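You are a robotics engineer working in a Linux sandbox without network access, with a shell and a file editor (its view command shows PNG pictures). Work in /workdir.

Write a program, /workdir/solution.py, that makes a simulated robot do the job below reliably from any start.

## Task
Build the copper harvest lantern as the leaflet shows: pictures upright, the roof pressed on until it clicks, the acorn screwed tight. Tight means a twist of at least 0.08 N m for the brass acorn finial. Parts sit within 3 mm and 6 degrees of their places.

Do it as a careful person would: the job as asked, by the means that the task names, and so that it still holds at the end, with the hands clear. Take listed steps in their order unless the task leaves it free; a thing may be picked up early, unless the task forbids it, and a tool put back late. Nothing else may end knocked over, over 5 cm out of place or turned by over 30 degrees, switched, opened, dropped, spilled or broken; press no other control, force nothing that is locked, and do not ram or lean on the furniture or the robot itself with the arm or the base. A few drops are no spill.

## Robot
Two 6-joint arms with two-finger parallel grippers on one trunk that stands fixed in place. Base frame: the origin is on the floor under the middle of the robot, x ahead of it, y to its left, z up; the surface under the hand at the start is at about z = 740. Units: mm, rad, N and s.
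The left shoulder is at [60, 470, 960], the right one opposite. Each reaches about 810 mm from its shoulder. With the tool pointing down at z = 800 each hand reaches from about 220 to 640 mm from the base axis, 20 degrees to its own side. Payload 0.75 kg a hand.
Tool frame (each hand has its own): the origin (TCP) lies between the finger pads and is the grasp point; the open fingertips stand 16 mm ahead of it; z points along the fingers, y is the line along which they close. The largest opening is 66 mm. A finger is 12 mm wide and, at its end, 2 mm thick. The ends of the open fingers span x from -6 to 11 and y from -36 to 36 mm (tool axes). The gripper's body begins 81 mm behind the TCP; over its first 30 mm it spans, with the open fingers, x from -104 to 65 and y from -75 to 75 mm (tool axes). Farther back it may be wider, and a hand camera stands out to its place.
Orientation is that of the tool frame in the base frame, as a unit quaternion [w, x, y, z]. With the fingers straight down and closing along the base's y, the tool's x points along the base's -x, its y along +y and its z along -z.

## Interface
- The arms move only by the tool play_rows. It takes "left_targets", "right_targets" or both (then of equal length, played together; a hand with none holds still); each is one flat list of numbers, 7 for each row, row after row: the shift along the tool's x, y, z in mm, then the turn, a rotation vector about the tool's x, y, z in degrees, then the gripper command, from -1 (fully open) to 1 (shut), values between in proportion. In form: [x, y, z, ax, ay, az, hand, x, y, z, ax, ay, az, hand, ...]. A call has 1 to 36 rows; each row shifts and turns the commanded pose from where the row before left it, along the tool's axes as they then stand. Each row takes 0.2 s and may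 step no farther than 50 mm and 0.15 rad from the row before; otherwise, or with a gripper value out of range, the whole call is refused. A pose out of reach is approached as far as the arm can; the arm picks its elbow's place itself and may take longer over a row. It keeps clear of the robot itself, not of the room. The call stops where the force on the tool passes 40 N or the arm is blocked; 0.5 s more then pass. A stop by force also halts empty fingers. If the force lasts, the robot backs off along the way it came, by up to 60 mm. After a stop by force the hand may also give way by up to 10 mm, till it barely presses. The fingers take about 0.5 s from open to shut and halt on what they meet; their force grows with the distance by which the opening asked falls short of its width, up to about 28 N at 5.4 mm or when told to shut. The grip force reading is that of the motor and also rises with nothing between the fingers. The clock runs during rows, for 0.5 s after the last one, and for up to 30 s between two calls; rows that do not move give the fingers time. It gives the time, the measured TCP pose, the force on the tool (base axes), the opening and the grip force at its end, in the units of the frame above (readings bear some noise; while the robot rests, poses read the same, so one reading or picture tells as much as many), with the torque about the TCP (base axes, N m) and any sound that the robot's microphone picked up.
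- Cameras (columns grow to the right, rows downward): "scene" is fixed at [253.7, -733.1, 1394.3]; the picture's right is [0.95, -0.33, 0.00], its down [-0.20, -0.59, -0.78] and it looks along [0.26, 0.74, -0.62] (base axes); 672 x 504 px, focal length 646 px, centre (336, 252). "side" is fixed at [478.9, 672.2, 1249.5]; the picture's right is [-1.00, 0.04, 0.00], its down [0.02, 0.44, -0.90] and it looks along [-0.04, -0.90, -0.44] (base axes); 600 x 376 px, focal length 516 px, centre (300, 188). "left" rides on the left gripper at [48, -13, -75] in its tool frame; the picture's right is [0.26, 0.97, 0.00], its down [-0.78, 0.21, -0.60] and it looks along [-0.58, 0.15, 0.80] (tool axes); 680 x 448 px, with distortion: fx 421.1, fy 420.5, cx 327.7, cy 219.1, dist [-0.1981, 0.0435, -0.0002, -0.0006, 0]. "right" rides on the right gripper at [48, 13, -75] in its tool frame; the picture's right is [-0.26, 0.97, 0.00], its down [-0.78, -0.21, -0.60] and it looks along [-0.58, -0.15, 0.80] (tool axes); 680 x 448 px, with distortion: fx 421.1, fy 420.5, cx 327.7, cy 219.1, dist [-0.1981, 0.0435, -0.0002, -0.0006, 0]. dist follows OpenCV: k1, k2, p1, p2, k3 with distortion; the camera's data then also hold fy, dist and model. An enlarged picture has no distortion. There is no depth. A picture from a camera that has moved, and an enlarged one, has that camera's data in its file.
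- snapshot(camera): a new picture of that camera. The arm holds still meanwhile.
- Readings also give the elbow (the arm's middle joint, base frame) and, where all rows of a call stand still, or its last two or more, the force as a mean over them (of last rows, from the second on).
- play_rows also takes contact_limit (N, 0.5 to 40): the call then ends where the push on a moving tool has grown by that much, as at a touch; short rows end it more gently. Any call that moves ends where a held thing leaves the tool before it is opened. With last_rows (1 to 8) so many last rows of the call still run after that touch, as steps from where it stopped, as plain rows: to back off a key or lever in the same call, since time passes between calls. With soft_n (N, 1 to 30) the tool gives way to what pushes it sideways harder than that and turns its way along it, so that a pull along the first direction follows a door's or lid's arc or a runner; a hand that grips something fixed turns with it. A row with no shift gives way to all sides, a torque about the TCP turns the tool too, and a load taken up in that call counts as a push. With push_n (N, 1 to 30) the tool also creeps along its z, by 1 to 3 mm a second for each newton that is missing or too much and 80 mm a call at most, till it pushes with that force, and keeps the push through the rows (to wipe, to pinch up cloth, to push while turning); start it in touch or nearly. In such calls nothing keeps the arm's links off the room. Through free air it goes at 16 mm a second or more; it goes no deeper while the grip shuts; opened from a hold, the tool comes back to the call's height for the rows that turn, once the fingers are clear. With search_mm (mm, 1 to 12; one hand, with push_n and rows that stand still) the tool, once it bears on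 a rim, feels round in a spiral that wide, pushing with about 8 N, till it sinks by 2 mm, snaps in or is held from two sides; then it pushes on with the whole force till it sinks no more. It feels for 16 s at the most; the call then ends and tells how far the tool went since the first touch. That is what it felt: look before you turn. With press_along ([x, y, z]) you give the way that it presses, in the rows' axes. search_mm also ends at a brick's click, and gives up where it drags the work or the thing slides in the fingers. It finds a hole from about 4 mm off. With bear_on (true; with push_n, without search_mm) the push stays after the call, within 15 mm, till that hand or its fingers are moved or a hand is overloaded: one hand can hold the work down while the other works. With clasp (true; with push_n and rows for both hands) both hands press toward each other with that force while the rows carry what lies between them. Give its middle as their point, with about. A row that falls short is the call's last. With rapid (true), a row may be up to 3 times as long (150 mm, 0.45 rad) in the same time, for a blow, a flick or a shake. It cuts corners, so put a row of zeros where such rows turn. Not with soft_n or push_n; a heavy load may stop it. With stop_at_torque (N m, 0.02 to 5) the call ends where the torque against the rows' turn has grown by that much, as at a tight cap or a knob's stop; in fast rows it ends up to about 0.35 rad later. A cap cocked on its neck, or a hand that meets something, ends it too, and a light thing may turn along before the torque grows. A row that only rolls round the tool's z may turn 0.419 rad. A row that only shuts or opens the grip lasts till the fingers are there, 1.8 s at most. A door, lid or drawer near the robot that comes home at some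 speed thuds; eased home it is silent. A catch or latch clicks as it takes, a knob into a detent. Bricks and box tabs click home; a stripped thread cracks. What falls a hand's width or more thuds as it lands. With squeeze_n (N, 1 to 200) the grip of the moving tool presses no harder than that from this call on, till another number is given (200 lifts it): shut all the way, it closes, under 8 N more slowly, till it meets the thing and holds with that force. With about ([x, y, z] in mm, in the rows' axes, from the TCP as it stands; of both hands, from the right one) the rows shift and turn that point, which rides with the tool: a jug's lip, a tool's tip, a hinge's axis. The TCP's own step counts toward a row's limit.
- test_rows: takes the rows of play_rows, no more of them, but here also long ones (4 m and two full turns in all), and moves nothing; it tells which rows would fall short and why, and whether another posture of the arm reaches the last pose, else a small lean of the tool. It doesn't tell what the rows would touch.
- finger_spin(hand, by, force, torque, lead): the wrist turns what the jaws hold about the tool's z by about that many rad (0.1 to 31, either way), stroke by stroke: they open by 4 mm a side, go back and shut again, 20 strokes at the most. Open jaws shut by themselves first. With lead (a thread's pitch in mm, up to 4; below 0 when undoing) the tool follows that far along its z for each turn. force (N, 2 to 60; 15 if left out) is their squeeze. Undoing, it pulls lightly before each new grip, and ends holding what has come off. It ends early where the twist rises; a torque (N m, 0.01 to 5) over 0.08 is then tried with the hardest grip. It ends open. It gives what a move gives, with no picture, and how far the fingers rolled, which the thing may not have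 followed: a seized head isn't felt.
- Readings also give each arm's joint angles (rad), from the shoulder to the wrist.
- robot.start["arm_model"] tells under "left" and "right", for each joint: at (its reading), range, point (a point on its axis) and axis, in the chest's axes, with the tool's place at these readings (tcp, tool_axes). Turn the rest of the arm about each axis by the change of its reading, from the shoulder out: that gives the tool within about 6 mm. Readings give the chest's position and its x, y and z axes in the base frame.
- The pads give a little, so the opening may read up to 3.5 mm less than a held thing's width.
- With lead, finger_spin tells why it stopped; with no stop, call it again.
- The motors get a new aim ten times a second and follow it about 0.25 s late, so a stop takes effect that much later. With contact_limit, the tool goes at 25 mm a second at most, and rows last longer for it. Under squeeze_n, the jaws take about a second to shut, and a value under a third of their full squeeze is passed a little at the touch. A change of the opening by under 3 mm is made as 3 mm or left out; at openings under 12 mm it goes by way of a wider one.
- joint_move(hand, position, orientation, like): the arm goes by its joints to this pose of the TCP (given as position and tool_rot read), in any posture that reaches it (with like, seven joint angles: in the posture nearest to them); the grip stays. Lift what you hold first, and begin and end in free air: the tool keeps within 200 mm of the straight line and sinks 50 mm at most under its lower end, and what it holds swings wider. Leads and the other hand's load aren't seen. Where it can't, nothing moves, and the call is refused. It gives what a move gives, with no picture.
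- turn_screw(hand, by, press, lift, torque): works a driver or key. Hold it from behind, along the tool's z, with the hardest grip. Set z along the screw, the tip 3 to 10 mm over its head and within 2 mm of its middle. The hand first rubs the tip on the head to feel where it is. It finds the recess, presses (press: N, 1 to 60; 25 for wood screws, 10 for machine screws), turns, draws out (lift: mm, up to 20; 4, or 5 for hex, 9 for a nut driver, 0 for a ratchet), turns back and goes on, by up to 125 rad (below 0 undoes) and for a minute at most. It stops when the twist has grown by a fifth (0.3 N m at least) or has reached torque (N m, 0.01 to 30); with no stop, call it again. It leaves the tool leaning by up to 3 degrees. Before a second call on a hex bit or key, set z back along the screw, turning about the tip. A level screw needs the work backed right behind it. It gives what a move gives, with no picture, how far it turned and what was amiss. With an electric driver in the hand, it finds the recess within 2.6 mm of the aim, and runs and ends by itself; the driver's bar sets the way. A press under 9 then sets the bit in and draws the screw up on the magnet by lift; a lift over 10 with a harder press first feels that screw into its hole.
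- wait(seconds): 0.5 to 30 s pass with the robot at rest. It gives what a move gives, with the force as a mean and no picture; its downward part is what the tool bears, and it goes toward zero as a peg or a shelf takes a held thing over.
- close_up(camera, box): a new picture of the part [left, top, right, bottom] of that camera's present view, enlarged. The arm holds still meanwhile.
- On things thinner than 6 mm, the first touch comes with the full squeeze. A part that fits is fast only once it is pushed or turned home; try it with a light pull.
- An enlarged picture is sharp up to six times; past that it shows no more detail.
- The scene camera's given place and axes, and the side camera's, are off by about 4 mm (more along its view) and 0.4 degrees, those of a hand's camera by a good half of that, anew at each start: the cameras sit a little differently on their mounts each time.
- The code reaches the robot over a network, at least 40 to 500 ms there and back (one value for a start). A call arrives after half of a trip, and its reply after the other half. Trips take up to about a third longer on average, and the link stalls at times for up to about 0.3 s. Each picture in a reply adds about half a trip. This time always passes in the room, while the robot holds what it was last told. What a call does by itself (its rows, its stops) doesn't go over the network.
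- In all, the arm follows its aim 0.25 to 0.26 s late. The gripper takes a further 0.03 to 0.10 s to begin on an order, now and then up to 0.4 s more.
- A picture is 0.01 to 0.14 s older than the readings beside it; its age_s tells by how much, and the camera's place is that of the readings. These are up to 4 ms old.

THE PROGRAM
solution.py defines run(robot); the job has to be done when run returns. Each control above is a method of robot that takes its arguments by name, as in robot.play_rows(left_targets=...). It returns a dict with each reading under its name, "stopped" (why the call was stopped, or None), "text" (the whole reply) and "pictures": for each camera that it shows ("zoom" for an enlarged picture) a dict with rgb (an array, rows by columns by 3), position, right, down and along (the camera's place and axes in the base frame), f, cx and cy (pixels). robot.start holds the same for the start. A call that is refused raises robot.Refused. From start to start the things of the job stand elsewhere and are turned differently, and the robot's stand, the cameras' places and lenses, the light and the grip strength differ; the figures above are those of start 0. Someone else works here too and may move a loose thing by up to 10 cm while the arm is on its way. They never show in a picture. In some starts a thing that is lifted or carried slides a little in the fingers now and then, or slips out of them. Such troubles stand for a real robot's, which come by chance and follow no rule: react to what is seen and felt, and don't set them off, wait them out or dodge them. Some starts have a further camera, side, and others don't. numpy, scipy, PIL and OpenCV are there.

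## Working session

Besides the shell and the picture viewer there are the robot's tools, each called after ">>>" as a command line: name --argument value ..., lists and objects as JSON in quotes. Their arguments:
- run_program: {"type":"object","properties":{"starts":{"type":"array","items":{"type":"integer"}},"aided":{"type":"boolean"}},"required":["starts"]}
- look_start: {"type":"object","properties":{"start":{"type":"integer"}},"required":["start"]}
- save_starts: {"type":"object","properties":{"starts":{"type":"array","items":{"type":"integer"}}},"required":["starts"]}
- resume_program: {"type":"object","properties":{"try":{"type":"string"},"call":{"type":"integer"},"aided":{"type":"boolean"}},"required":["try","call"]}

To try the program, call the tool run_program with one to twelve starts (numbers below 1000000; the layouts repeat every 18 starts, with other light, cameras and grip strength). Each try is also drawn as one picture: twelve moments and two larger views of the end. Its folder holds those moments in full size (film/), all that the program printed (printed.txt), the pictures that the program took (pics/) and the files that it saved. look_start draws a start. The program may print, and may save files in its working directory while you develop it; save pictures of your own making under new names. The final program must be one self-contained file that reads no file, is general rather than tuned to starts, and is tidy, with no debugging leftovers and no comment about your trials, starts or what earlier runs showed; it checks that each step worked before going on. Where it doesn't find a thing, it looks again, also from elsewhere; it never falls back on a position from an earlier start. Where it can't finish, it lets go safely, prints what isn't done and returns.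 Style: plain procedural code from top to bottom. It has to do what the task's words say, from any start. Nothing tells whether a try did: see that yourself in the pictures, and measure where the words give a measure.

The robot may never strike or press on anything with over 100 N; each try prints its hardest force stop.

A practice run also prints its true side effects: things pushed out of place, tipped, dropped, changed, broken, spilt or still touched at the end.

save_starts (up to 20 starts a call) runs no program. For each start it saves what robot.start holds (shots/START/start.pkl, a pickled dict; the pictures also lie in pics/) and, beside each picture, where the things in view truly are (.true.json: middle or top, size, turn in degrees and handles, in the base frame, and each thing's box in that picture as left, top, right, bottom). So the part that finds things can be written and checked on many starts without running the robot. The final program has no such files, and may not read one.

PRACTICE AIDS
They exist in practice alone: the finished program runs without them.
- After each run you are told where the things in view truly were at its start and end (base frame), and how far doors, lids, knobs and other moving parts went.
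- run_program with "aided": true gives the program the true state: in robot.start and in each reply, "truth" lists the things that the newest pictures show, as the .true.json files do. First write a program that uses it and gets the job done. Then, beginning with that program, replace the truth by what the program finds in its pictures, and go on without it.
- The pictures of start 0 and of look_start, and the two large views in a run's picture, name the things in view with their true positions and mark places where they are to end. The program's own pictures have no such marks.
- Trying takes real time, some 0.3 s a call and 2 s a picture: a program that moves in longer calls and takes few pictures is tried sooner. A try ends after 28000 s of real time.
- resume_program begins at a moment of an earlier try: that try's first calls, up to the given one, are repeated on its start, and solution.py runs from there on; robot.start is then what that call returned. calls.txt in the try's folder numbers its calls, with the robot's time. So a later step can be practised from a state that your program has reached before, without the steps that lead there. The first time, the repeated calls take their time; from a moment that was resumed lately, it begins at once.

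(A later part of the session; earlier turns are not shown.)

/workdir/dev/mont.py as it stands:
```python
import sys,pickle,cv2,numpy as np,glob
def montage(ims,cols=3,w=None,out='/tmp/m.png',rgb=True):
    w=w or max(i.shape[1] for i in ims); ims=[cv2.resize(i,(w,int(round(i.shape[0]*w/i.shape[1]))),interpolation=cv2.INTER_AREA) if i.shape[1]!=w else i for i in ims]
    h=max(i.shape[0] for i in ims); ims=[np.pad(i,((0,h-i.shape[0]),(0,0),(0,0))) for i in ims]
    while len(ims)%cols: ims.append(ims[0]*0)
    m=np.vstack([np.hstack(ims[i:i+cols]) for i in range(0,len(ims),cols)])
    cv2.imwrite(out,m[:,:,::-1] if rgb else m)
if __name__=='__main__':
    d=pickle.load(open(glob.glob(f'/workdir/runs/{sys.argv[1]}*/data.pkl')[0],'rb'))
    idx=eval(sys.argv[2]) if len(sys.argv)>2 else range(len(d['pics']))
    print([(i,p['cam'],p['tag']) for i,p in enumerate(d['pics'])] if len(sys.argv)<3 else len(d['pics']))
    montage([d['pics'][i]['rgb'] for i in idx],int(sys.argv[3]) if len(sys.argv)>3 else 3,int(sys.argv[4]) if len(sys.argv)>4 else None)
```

```bash
cd /workdir; cat dev/rp.py; cat dev/ev.py; cat dev/x_survey.py
```

```text
"""offline replay helpers"""
import os; os.environ["OMP_NUM_THREADS"]=os.environ["OPENBLAS_NUM_THREADS"]="1"
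import glob,pickle,sys,time,json
for f in sorted(glob.glob('/workdir/src/[0-9]*.py')): exec(compile(open(f).read(),f,'exec'))
cv2.setNumThreads(1)
np.set_printoptions(precision=2,suppress=True,linewidth=200)
from mont import montage
from kin import truth
class End(Exception): pass
def load_tape(d):
    f=open(glob.glob(f'/workdir/runs/{d}*/tape.pkl')[0] if '/' not in d else d+'/tape.pkl','rb'); out=[]
    while True:
        try: out.append(pickle.load(f))
        except EOFError: return out
def decode(reply):
    if 'pictures' in reply: reply={**reply,'pictures':{k:{**p,'rgb':cv2.imdecode(p['rgb'],1)} for k,p in reply['pictures'].items()}}
    return reply
class Replay:
    replay=True
    class Refused(Exception): pass
    def __init__(s,d,stop=None): s.t=load_tape(d); s.n=0; s.start=decode(s.t[0][2]); s.stop=stop
    def __getattr__(s,name):
        def call(**kw):
            s.n+=1
            if s.n>=len(s.t) or s.n==s.stop: raise End('end of tape')
            nm,k,reply=s.t[s.n]
            if nm!=name: raise End(f'call {s.n}: tape has {nm}, asked {name}')
            if 'refused' in reply: raise s.Refused(reply['refused'])
            return decode(reply)
        return call
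def draw(view,shown=None,scale=1):
    im=cv2.resize((view.rgb-12).clip(0,255).astype(np.uint8),None,fx=scale,fy=scale,interpolation=cv2.INTER_CUBIC)
    for t in (things.values() if shown is None else shown):
        o=outline(view,t)
        for u,k in zip(pixels(view,carry(t.pose,o.points)),o.outer): cv2.circle(im,tuple(np.round(((u+.5)*scale-.5)*8).astype(int)),5,(0,255,0) if k else (0,255,255),-1,cv2.LINE_AA,3)
    return im
from rp import *
KEY={'frame':'frame','roof':'roof','holder':'holder','candle':'candle','ring':'ring','acorn':'finial'}
def check(st):
    T=truth(st%18); out=[]; d=[]
    for n,t in things.items():
        c=[x for x in T if (x['name'].split()[-1]==KEY.get(t.kind) or x['name'].startswith(t.kind))]
        if not c: continue
        x=min(c,key=lambda x:length(np.array(x['centre'])-middle(t))); e=(middle(t)-x['centre'])[:2]
        ey=(np.degrees(heading(t.pose))-x['yaw']+90)%180-90 if t.shape.turns else 0
        d.append((t.kind,e,ey))
    m=np.median([e for _,e,_ in d],0)
    return f'n={len(things)} off{m} '+' '.join(f'{k[:3]}{length(e-m):.1f}'+(f'/{y:.1f}' if y else '') for k,e,y in d)
if __name__=='__main__':
  for st in eval(sys.argv[1]):
    t=time.time(); r=Replay(f'01{2+(st>8)}_start{st}'+'/'[:0]) if 0 else Replay(f'/workdir/runs/01{2+(st>8)}_start{st}')
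    _f=find; log=[]
    def find(n,k,v,*a):
        ok=_f(n,k,v,*a); log.append(f'{n[:3]}{int(ok)}'); return ok
    meet_robot(r); views=survey(); find=_f
    print(st,round(time.time()-t),'s',*log,check(st))
    print('   agree',np.array([agreement(best_views(t,views),[t]) for t in things.values()]),'play',np.array([length(v.play.value/v.play.sigma) for v in views]).round(1),flush=True)
    pickle.dump((things,{k:c.error.value for k,c in cameras.items()}) if 0 else ({n:(t.kind,t.pose,t.where) for n,t in things.items()},{k:c.error.value for k,c in cameras.items()}),open(f'/tmp/lay{st}.pkl','wb'))
def run(r):
    meet_robot(r)
    global settle_survey
    if not hasattr(r,'replay'): settle_survey=lambda f,m:None
    return survey()
```

```bash
cd /workdir; cat src/10_geometry.py src/20_arms.py
```

```text
"""Builds the copper harvest lantern: candle, berry ring, four panes, roof and acorn.

The program finds the parts by fitting their shapes to the edges in its pictures, calibrates both
arms against those parts, and then sets each part in place while the other hand's camera watches.
Lengths are in mm and angles in rad. A pose is a 4 x 4 matrix in the base frame.
"""
from itertools import product
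from types import SimpleNamespace as Record

import cv2
import numpy as np
from scipy import ndimage
from scipy.spatial import ConvexHull
from scipy.spatial.transform import Rotation

TABLE = 740.0
SIGNS = (1, -1)


class Trouble(Exception):
    """A step did not work out as planned."""


# ---------------------------------------------------------------- poses

def pose(position=(0, 0, 0), rotation=np.eye(3)):
    result = np.eye(4)
    result[:3, :3] = rotation
    result[:3, 3] = position
    return result


def shift(x=0.0, y=0.0, z=0.0):
    return pose((x, y, z))


def motion(vector):
    """The pose for three shifts and a rotation vector."""
    return pose(vector[:3], cv2.Rodrigues(np.array(vector[3:], float))[0])


def spin(x=0.0, y=0.0, z=0.0):
    return motion((0, 0, 0, x, y, z))


def inverse(a):
    return pose(-a[:3, 3] @ a[:3, :3], a[:3, :3].T)


def between(a, b):
    """The shifts and the rotation vector that lead from a to b, in the axes of a."""
    step = inverse(a) @ b
    return np.r_[step[:3, 3], Rotation.from_matrix(step[:3, :3]).as_rotvec()]


def carry(a, points):
    return points @ a[:3, :3].T + a[:3, 3]


def length(vectors):
    return np.linalg.norm(vectors, axis=-1)


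def unit(vectors):
    return vectors / (length(vectors)[..., None] + 1e-12)


def heading(a):
    return np.arctan2(a[1, 0], a[0, 0])


def on_table(x, y, yaw=0.0):
    return shift(x, y, TABLE) @ spin(z=yaw)


def slopes(function, at):
    """The Jacobian of a vector function."""
    here = function(at)
    return np.array([(function(at + 1e-5 * e) - here) / 1e-5 for e in np.eye(len(at))]).T


def unknown(*sigma):
    """Numbers to be estimated, each expected within its sigma of zero."""
    return Record(sigma=np.hstack(sigma).astype(float), value=np.zeros(len(np.hstack(sigma))))


# ---------------------------------------------------------------- arms

UPPER_ARM, FOREARM, HAND, BEND = 305.85, 300.0, 199.75, 0.19595
LOWEST = np.array([-1.6, -1.3, 0.2, -2.6, 0.2, -2.98])
HIGHEST = np.array([1.9, 1.19, 2.9, 2.6, 2.15, 2.98])
FRICTION = np.array([5.0, 12.0, 6.0, 3.0, 3.0, 4.5]) / 1000
JOINTS = [0, 1, 3, 4, 5, 6]
WIDEST = 66.0
HAND_TO_TOOL = spin(y=np.pi / 2)

robot = None
arms = {}
cameras = {}
things = {}


def links(arm, q):
    """The elbow, the wrist and the tool's pose at these joint readings."""
    upper = spin(z=arm.side * q[0]) @ spin(y=q[1] + BEND)
    elbow = arm.shoulder + UPPER_ARM * upper[:3, 2]
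    lower = upper @ spin(y=q[2] - BEND - np.pi / 2)
    wrist = elbow + FOREARM * lower[:3, 0]
    tool = lower @ spin(x=arm.side * q[3]) @ spin(y=q[4]) @ spin(x=arm.side * q[5]) @ HAND_TO_TOOL
    tool[:3, 3] = wrist + HAND * tool[:3, 2]
    return elbow, wrist, tool


def read_joints(arm, tool):
    """The joint readings at which the robot would report this tool pose."""
    wrist = tool[:3, 3] - HAND * tool[:3, 2] - arm.shoulder
    span = np.clip(length(wrist), 20, UPPER_ARM + FOREARM - 0.01)
    swing = np.arctan2(wrist[1], wrist[0])
    lean = (np.arctan2(length(wrist[:2]), wrist[2])
            - np.arccos((UPPER_ARM ** 2 + span ** 2 - FOREARM ** 2) / (2 * UPPER_ARM * span)))
    fold = np.pi - np.arccos((UPPER_ARM ** 2 + FOREARM ** 2 - span ** 2) / (2 * UPPER_ARM * FOREARM))
    rest = (spin(z=swing) @ spin(y=lean + fold - np.pi / 2)).T @ tool @ HAND_TO_TOOL.T
    return np.array([arm.side * swing, lean - BEND, fold + BEND,
                     arm.side * np.arctan2(rest[1, 0], -rest[2, 0]), np.arccos(np.clip(rest[0, 0], -1, 1)),
                     arm.side * np.arctan2(rest[0, 1], rest[0, 2])])


def stand_error(arm, error):
    return pose(arm.shoulder) @ motion(error[:6]) @ pose(-arm.shoulder)


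def tool_pose(arm, q=None, error=None):
    """Where the tool truly is, given the calibrated errors of the stand and the joints."""
    error = arm.error.value if error is None else error
    return stand_error(arm, error) @ links(arm, (arm.q if q is None else q) + error[6:12])[2]


def joints_for(arm, tool):
    """The joint readings at which the tool truly has this pose, or None if it is out of reach."""
    error = arm.error.value
    q = read_joints(arm, inverse(stand_error(arm, error)) @ tool)
    stretched = q[2] < BEND + 0.25
    q = q - error[6:12]
    return None if stretched or (q < LOWEST).any() or (q > HIGHEST).any() else q


def take_readings(reply):
    """Notes each arm's state. The joint angles are sharpened with the finer position readings."""
    for name, arm in arms.items():
        def places(q):
            elbow, _, tool = links(arm, q)
            return np.r_[elbow, tool[:3, 3]]
        q = np.array(reply[name + "_joint angles"])[JOINTS]
        slope = slopes(places, q)
        miss = np.r_[reply[name + "_elbow"], reply[name + "_position"]] - places(q)
        arm.q = q + np.linalg.solve(slope.T @ slope + (0.1 / 0.0012) ** 2 * np.eye(6), slope.T @ miss)
        arm.opening = reply[name + "_gripper_width"]
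        arm.force = np.array(reply[name + "_contact_force"])
    return reply


def sag(arm, q):
    """How far each joint's command has to lie from the angle at which it is to rest."""
    elbow = UPPER_ARM * np.sin(q[1] + BEND)
    forearm = FOREARM * np.sin(q[1] + q[2])
    return arm.bias + np.array([0, -1.8e-5 * (3 * elbow + 2 * forearm), -3.3e-5 * forearm, 0, 0, 0])


def lose_aim(arm):
    """The robot has set its own command, which is now only known roughly."""
    arm.aim = links(arm, arm.q + sag(arm, arm.q))[2]
    arm.adrift = True


def regain_aim(arm):
    """Gives the present place as an absolute command, so that rows count from a known pose."""
    x, y, z, w = Rotation.from_matrix(arm.aim[:3, :3]).as_quat().tolist()
    try:
        take_readings(robot.joint_move(hand=arm.name, position=arm.aim[:3, 3].tolist(), orientation=[w, x, y, z],
                                       like=np.insert(arm.q, 2, 0).tolist()))
        arm.adrift = False
    except robot.Refused:
        pass


def play(arm, aims, **options):
    """Commands these tool poses, a row each."""
    rows = []
    for aim in aims:
        step = between(arm.aim, aim)
        parts = int(max(length(step[:3]) / 49, length(step[3:]) / 0.148)) + 1
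        for part in range(parts, 0, -1):
            step = between(arm.aim, aim) / part
            rows.append([*step[:3], *np.degrees(step[3:]), 1 - 2 * arm.asked / WIDEST])
            arm.aim = arm.aim @ motion(step)
    for first in range(0, len(rows), 36):
        targets = {arm.name + "_targets": np.ravel(rows[first:first + 36]).tolist()}
        reply = take_readings(robot.play_rows(**targets, **options))
        if reply["stopped"]:
            lose_aim(arm)
            break
    return reply


def follow(arm, path, free=True, **options):
    """Goes through these joint readings, leading each joint by its friction and its sag.

    At the end the lead is taken off, so that the joints stay put. In free air, what is left of
    the way improves the estimates of friction and sag.
    """
    aims, way, last = [], np.zeros(6), arm.q
    for q in path:
        moving = np.abs(q - last) > 0.0007
        way, last = np.where(moving, np.sign(q - last), way), np.where(moving, q, last)
        aims.append(links(arm, q + sag(arm, q) + way * arm.friction)[2])
    goal = path[-1]
    reply = play(arm, aims + [aims[-1], links(arm, goal + sag(arm, goal))[2]], **options)
    if free and not reply["stopped"]:
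        miss = np.clip(goal - arm.q, -0.02, 0.02) * np.abs(way)
        arm.bias += 0.5 * miss
        arm.friction = np.clip(arm.friction + 0.15 * miss * way, 0.4 * FRICTION, 2 * FRICTION)
    return reply


def shares(size):
    """The shares of a move of so many rows that are done after each row; it ends gently."""
    rows = int(np.ceil(size))
    return np.r_[np.arange(1, rows), rows - 0.35, rows] / rows if size > 0.3 else np.ones(1)


def swing(arm, a, b, pace):
    """Joint readings along the straight way in joint space, at most pace mm apart."""
    tools = [links(arm, a + (b - a) * t)[2] for t in np.linspace(0, 1, 5)]
    steps = np.array([between(p, q) for p, q in zip(tools, tools[1:])])
    size = 4 * max(length(steps[:, :3]).max(), 330 * length(steps[:, 3:]).max()) / pace
    return [a + (b - a) * t for t in shares(size)]


def line(arm, a, b, pace):
    """Joint readings along the straight way between two tool poses, or None if out of reach."""
    step = between(a, b)
    size = max(length(step[:3]), 330 * length(step[3:])) / pace
    path = [joints_for(arm, a @ motion(step * t)) for t in shares(size)]
    if any(q is None for q in path) or np.abs(np.diff(path, axis=0)).max(initial=0) > 0.6:
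        return None
    return path


def slide(arm, goal, pace=20, **options):
    path = line(arm, tool_pose(arm), goal, pace)
    if path is None:
        raise Trouble(f"the {arm.name} hand cannot reach that far")
    return follow(arm, path, **options)


def settle(arm, goal, within=0.6, ahead=0.0):
    """Corrects the tool until its point this far ahead of the TCP is within so many mm."""
    for _ in range(6):
        miss = between(goal @ shift(z=ahead), tool_pose(arm) @ shift(z=ahead))
        miss_in_room = goal[:3, :3] @ miss[:3]
        if max(length(miss_in_room[:2]), abs(miss_in_room[2]) / 2.5, 45 * length(miss[3:])) < within:
            break
        slide(arm, goal)


def set_jaws(arm, opening, **options):
    arm.asked = float(np.clip(opening, 0, WIDEST))
    return play(arm, [arm.aim] * 2, **options)


def pause(seconds=0.5):
    return take_readings(robot.wait(seconds=seconds))


def picture_pose(picture):
    axes = np.c_[picture["right"], picture["down"], picture["along"]]
    return pose(picture["position"], Rotation.from_matrix(axes).as_matrix())


def meet_robot(the_robot):
    """Sets up the records of the arms and the cameras from the start readings."""
    global robot
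    robot = the_robot
    for table in (arms, cameras, things):
        table.clear()
    for name, side in (("left", -1), ("right", 1)):
        error = unknown([6] * 3, [0.006] * 3, [0.015, 0.008, 0.008], [0.05] * 3, [3] * 3, [0.004] * 3)
        arms[name] = Record(name=name, side=side, shoulder=np.array([60.0, -470.0 * side, 960.0]), error=error,
                            bias=np.zeros(6), friction=FRICTION.copy(), asked=WIDEST, load=None, table=None)
    take_readings(robot.start)
    for name, picture in robot.start["pictures"].items():
        if name in arms:
            arm = cameras[name] = arms[name]
            tool = links(arm, np.array(robot.start["arm_model"][name]["at"])[JOINTS])[2]
            arm.mount = pose((47.8, 12.8 * arm.side, -75), (inverse(tool) @ picture_pose(picture))[:3, :3])
            arm.offset = pose(picture["position"] - (tool @ arm.mount)[:3, 3])
            lose_aim(arm)
        else:
            cameras[name] = Record(name=name, error=unknown([6, 6, 10], [0.008] * 3), table=None)
    arms["left"].other, arms["right"].other = arms["right"], arms["left"]
```

```bash
cd /workdir; cat src/30_shapes.py src/60_survey.py
```

```text
# ---------------------------------------------------------------- shapes

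BASE_TOP, COLLAR_TOP, POST_TOP = 16.0, 21.6, 128.0
PANE_HEIGHT, SLOT_FLOOR, SLOTS = 110.0, 8.0, (-57, -19, 19, 57)
PANE_HALF = {"wide": 44.3, "narrow": 32.3}
CHIMNEY_TOP, STUD_TOP = 56.2, 65.0
VOXEL, AURA = 2.0, 40.0


def solid(corners):
    """A convex solid: its face planes, and its edges with the normals on both sides."""
    corners = np.array(corners, float)
    hull = ConvexHull(corners)
    faces = hull.equations
    edges = [(*corners[np.delete(hull.simplices[f], k)], faces[f, :3], faces[g, :3])
             for f, near in enumerate(hull.neighbors) for k, g in enumerate(near)
             if g > f and faces[f, :3] @ faces[g, :3] < 0.99999]
    low, high = corners.min(0), corners.max(0)
    return Record(planes=faces[np.unique(faces.round(4), axis=0, return_index=True)[1]], edges=edges,
                  low=low, high=high, centre=(low + high) / 2, radius=length(high - low) / 2)


def block(xs, ys, zs, chamfer=(0, 0)):
    """A box whose top may be drawn in by a chamfer (inset, height)."""
    levels = ((zs[0], 0), (zs[1] - chamfer[1], 0), (zs[1], chamfer[0]))
    return solid([(x, y, z) for z, inset in levels
                  for x in (min(xs) + inset, max(xs) - inset) for y in (min(ys) + inset, max(ys) - inset)])


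def lathe(profile, sides=40, sector=(0, 2 * np.pi)):
    return solid([(r * np.cos(a), r * np.sin(a), z) for r, z in profile for a in np.linspace(*sector, sides + 1)])


def hoop(profile, sides=28):
    return [lathe(profile, 1, 2 * np.pi * np.array([k, k + 1]) / sides) for k in range(sides)]


def depth(one, points):
    """How far each point lies outside a solid; below zero inside."""
    return (points @ one.planes[:, :3].T + one.planes[:, 3]).max(-1)


def edge_points(solids, spacing=2.5):
    """Points along those edges of the solids that are edges of their union too."""
    rows = []
    for owner, one in enumerate(solids):
        for a, b, first, second in one.edges:
            count = max(1, round(length(b - a) / spacing))
            rows += [(*(a + (b - a) * t), *unit(b - a), *first, *second, length(b - a) / count / spacing, owner)
                     for t in (np.arange(count) + 0.5) / count]
    points, along, first, second, weight, owners = np.split(np.array(rows), [3, 6, 9, 12, 13], axis=1)
    cosine = (first * second).sum(1, keepdims=True)

    def covered(normal, other, height):
        probes = points + 0.3 * unit(other - cosine * normal) + height * normal
        return np.any([(depth(one, probes) < 0) & (owners[:, 0] != k) for k, one in enumerate(solids)], axis=0)

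    past_first, past_second = covered(first, second, -0.1), covered(second, first, -0.1)
    keep = ((covered(first, second, 0.1) | ~past_first) & (covered(second, first, 0.1) | ~past_second)
            & ~(past_first & past_second))
    first, second = np.where(past_second[:, None], second, first), np.where(past_first[:, None], first, second)
    return Record(points=points[keep], along=along[keep], first=first[keep], second=second[keep],
                  weight=np.minimum(weight[keep, 0], 1), sharp=cosine[keep, 0] < 0.8)


def thinned(points, spacing):
    return points[np.unique(np.floor(points / spacing), axis=0, return_index=True)[1]]


def make_shape(solids, colour, turns, rests=(np.eye(4),), filling=()):
    """A thing's shape: edges to match, a field of distances, and points in its body and on its skin.

    It looks the same in so many turns about its axis (0 if round), and lies on a table in its rests.
    """
    bulk = solids + list(filling)
    low, high = np.min([s.low for s in bulk], axis=0), np.max([s.high for s in bulk], axis=0)
    corner = VOXEL * np.floor((low - AURA) / VOXEL)
    grid = np.stack(np.meshgrid(*[np.arange(a, b + AURA, VOXEL) for a, b in zip(corner, high)], indexing="ij"), -1)
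    full = np.zeros(grid.shape[:3], bool)
    for one in bulk:
        box = tuple(slice(int(a), int(b) + 2) for a, b in zip((one.low - corner) / VOXEL, (one.high - corner) / VOXEL))
        full[box] |= depth(one, grid[box]) < 0.8
    field = ndimage.distance_transform_edt(~full, VOXEL) - ndimage.distance_transform_edt(full, VOXEL) + VOXEL * full
    skin = grid[full & ~ndimage.binary_erosion(full)]
    return Record(solids=solids, bulk=bulk, edges=edge_points(solids), colour=np.array(colour), turns=turns,
                  rests=rests, low=low, high=high, centre=(low + high) / 2, radius=length(high - low) / 2,
                  corner=corner, field=field.astype(np.float32), skin=thinned(skin, 6), body=grid[full])


def frame_solids():
    arc = [(1 - np.cos(a), 1 - np.sin(a)) for a in np.radians([0, 30, 60, 90])]
    solids = [solid([(a * (62 - 2.6 * max(i, u)), b * (50 - 2.6 * max(i, v)), z) for a in SIGNS for b in SIGNS
                     for u, v in ((0, 0.6), (0.6, 0)) for i, j in arc for z in (2.6 * j, BASE_TOP - 2.6 * j)])]
    for a, b in product(SIGNS, SIGNS):
        for xs, ys in (((45.7, 55), (33.7, 43)), ((41.1, 45.7), (38.4, 43)),
                       ((50.4, 55), (29.1, 33.7)), ((41.1, 45.7), (29.1, 33.7))):
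            solids.append(block(a * np.array(xs), b * np.array(ys), (BASE_TOP, POST_TOP), (0.85, 4)))
    return solids + hoop([(r, z) for r in (20.8, 24.6) for z in (BASE_TOP, COLLAR_TOP)])


def roof_solids():
    levels = ((59.5, 47.5, 0), (59.5, 47.5, 9.8), (18.2, 18.2, 33.3))
    return [solid([(a * x, b * y, z) for x, y, z in levels for a in SIGNS for b in SIGNS]),
            block((-17.6, 17.6), (-17.6, 17.6), (32.3, CHIMNEY_TOP)),
            lathe([(2.4, CHIMNEY_TOP), (2.4, STUD_TOP)], 12)]


def holder_solids():
    ys = [-75] + [y + side for y in SLOTS for side in (-2.7, 2.7)] + [75]
    return [block((-55, 55), (-75, 75), (0, SLOT_FLOOR))] + [
        block((-55, 55), rib, (SLOT_FLOOR, 24)) for rib in zip(ys[::2], ys[1::2])]


def pane_shape(half):
    top, faces = PANE_HEIGHT, (-1.8, 1.8)
    border = [block(xs, faces, zs) for xs, zs in (((-half, 7 - half), (0, top)), ((half - 7, half), (0, top)),
                                                  ((7 - half, half - 7), (0, 7)), ((7 - half, half - 7), (top - 7, top)))]
    return make_shape(border, (-0.6, 0.42, 0.42), 2, [shift(y=top / 2, z=1.8) @ spin(x=np.pi / 2)],
                      [block((7 - half, half - 7), (-0.9, 0.9), (7, top - 7))])


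def make_shapes():
    """Colours are brightness, red over green and green over blue, as logarithms against the table."""
    upright = np.eye(4)
    candle = [lathe([(20, 0), (20, 72.5)]), lathe([(1.5, 69.5), (5, 82.7), (0, 94)], 12)]
    ring = hoop([(28.3, 2.1), (28.3, 9.6), (25.3, 11.6), (22.4, 9.6), (22.4, 2.1), (25.3, 0.1)])
    acorn = [lathe([(10, 0), (13.25, 2.7), (13.25, 11.8)], 24),
             lathe([(12.3, 11.8), (12.3, 17), (10.2, 26.2), (5.2, 32), (0, 36)], 24)]
    return {"frame": make_shape(frame_solids(), (-0.93, 0.36, 0.27), 2),
            "roof": make_shape(roof_solids(), (-0.7, 0.57, 0.47), 2),
            "holder": make_shape(holder_solids(), (-0.4, 0.24, 0.38), 2),
            "candle": make_shape(candle, (-0.1, 0.12, 0.23), 0, [upright, shift(-36, 0, 20) @ spin(y=np.pi / 2)]),
            "ring": make_shape(ring, (-1.0, 0.41, 0.14), 0),
            "acorn": make_shape(acorn, (-0.55, 0.26, 0.88), 0, [shift(-17, 0, 14.3) @ spin(y=1.69), upright]),
            "wide": pane_shape(PANE_HALF["wide"]), "narrow": pane_shape(PANE_HALF["narrow"])}


SHAPES = make_shapes()


def new_thing(name, kind, place, where="table"):
    """Where a thing is: on the "table", in the "holder", in a "hand" or in the "lantern"."""
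    return Record(name=name, kind=kind, shape=SHAPES[kind], pose=place, where=where)


def middle(thing):
    return carry(thing.pose, thing.shape.centre)


# ---------------------------------------------------------------- survey and calibration

ASIDE = np.array([-1.3, -0.3, 1.75, 0, 1.7, 0])
SURVEY = np.array([[1.38, 1.0, 0.53, -1.1, 2.01, -1.78], [1.1, -0.56, 2.29, -0.71, 0.83, -1.06],
                   [0.05, -0.13, 2.26, 1.01, 1.28, -0.33], [0.09, 0.71, 1.11, 1.01, 2.09, -0.07],
                   [1.29, 0.8, 0.7, -0.3, 1.61, 1.77], [0.06, 0.69, 1.04, 0.88, 1.43, 2.45]])
LARGE, SMALL = ("frame", "roof", "holder"), ("candle", "ring", "acorn")
IN_SLOT = ([6, 0.6, 0.4], [0.05, 0.004, 0.015])


def fixed_cameras():
    return [name for name in cameras if name not in arms]


def line_up(view):
    """Turns and shifts the view of an uncalibrated hand camera onto the things known so far."""
    spots, normals = [np.zeros((0, 2))], [np.zeros((0, 2))]
    for thing in things.values():
        found = outline(view, thing)
        keep = found.outer & (np.random.default_rng(0).random(len(found.outer)) < found.weight / 2)
        spots.append(pixels(view, carry(thing.pose, found.points[keep])) - view.centre)
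        normals.append(found.normals[keep])
    spots, normals = np.vstack(spots), np.vstack(normals)
    if len(spots) < 30:
        return False
    slope = np.dstack(np.gradient(cv2.GaussianBlur(view.warmth * (1 - view.robot), (0, 0), 2.5))[::-1])
    slope /= length(slope)[..., None] + 0.02
    shifts, trials = np.array(list(product(range(-81, 82, 3), repeat=2))), []
    for roll in np.radians(np.arange(-9, 10, 3)):
        seen = sample(slope, shifts[:, None] + spots @ spin(z=roll)[:2, :2] + view.centre)
        score = -(seen * normals).sum((1, 2))
        across, down = shifts[score.argmax()] / view.focal
        trials.append((score.max(), between(np.eye(4), spin(z=roll) @ spin(down, -across))))
    view.play = unknown([12] * 3, [0.1] * 3)
    view.play.value = max(trials, key=lambda trial: trial[0])[1]
    view.pose = camera_pose(view) @ motion(view.play.value)
    fit([view], [], list(things.values()), (16, 12, 8, 5, 3, 3))
    return agreement([view], things.values()) > 0.4


def loosen_resting(thing):
    if thing.where == "holder":
        return loosen(thing, IN_SLOT, thing.pose)
    return loosen(thing)


def find_panes(views):
    """Tells which slot of the holder has which kind of pane, and how each pane stands in it."""
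    slots = {f"slot {k}": things["holder"].pose @ shift(0, y, SLOT_FLOOR) for k, y in enumerate(SLOTS)}
    things.update({name: new_thing(name, "narrow", place, "holder") for name, place in slots.items()})
    trials = [{kind: try_places(new_thing(name, kind, place), [place], views, IN_SLOT, place) for kind in PANE_HALF}
              for name, place in slots.items()]
    trials.sort(key=lambda trial: trial["narrow"][0] - trial["wide"][0])
    for name in slots:
        del things[name]
    for trial, (kind, order) in zip(trials, product(PANE_HALF, ("first", "second"))):
        name = f"{order} {kind} pane"
        things[name] = new_thing(name, kind, trial[kind][1], "holder")


def calibrate(views, reaches):
    loose = [loosen_resting(thing) for thing in things.values()]
    for reach in reaches:
        matches = match_all(views, loose, reach)
        for _ in range(2):
            adjust(matches, loose, calibrate=True)


def survey():
    """Looks at the table from many sides, finds the things and calibrates the arms on them."""
    for arm in arms.values():
        follow(arm, swing(arm, arm.q, np.r_[arm.q[0], ASIDE[1:]], 42) + swing(arm, np.r_[arm.q[0], ASIDE[1:]], ASIDE, 42))
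        regain_aim(arm)
    fixed = [snapshot(name) for name in fixed_cameras()]
    for kind in LARGE:
        find(kind, kind, fixed, GOOD)
    moving = []
    for arm in arms.values():
        for q in SURVEY:
            follow(arm, swing(arm, arm.q, q, 42))
            moving.append(snapshot(arm.name))
        follow(arm, swing(arm, arm.q, ASIDE, 42))
    return settle_survey(fixed, moving)


def settle_survey(fixed, moving):
    views = fixed + [view for view in moving if line_up(view)]
    loose = [loosen(thing) for thing in things.values()]
    matches = match_all(views, loose, 3)
    for slack in (10, 10, 4, 2, 1, 1):
        for view in views:
            view.play.sigma = slack * np.hstack(VIEW_PLAY)
        adjust(matches, loose, calibrate=True)
    views = fixed + moving
    for view in views:
        view.play, view.pose = unknown(*VIEW_PLAY), camera_pose(view)
    calibrate(views, (5, 3))
    for kind in LARGE + SMALL:
        if kind not in things or agreement(best_views(things[kind], views), [things[kind]]) < FAIR:
            things.pop(kind, None)
            find(kind, kind, views)
        if kind == "holder" and kind in things:
            find_panes(views)
    calibrate(views, (2.5, 1.5, 1.2))
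    return views
```

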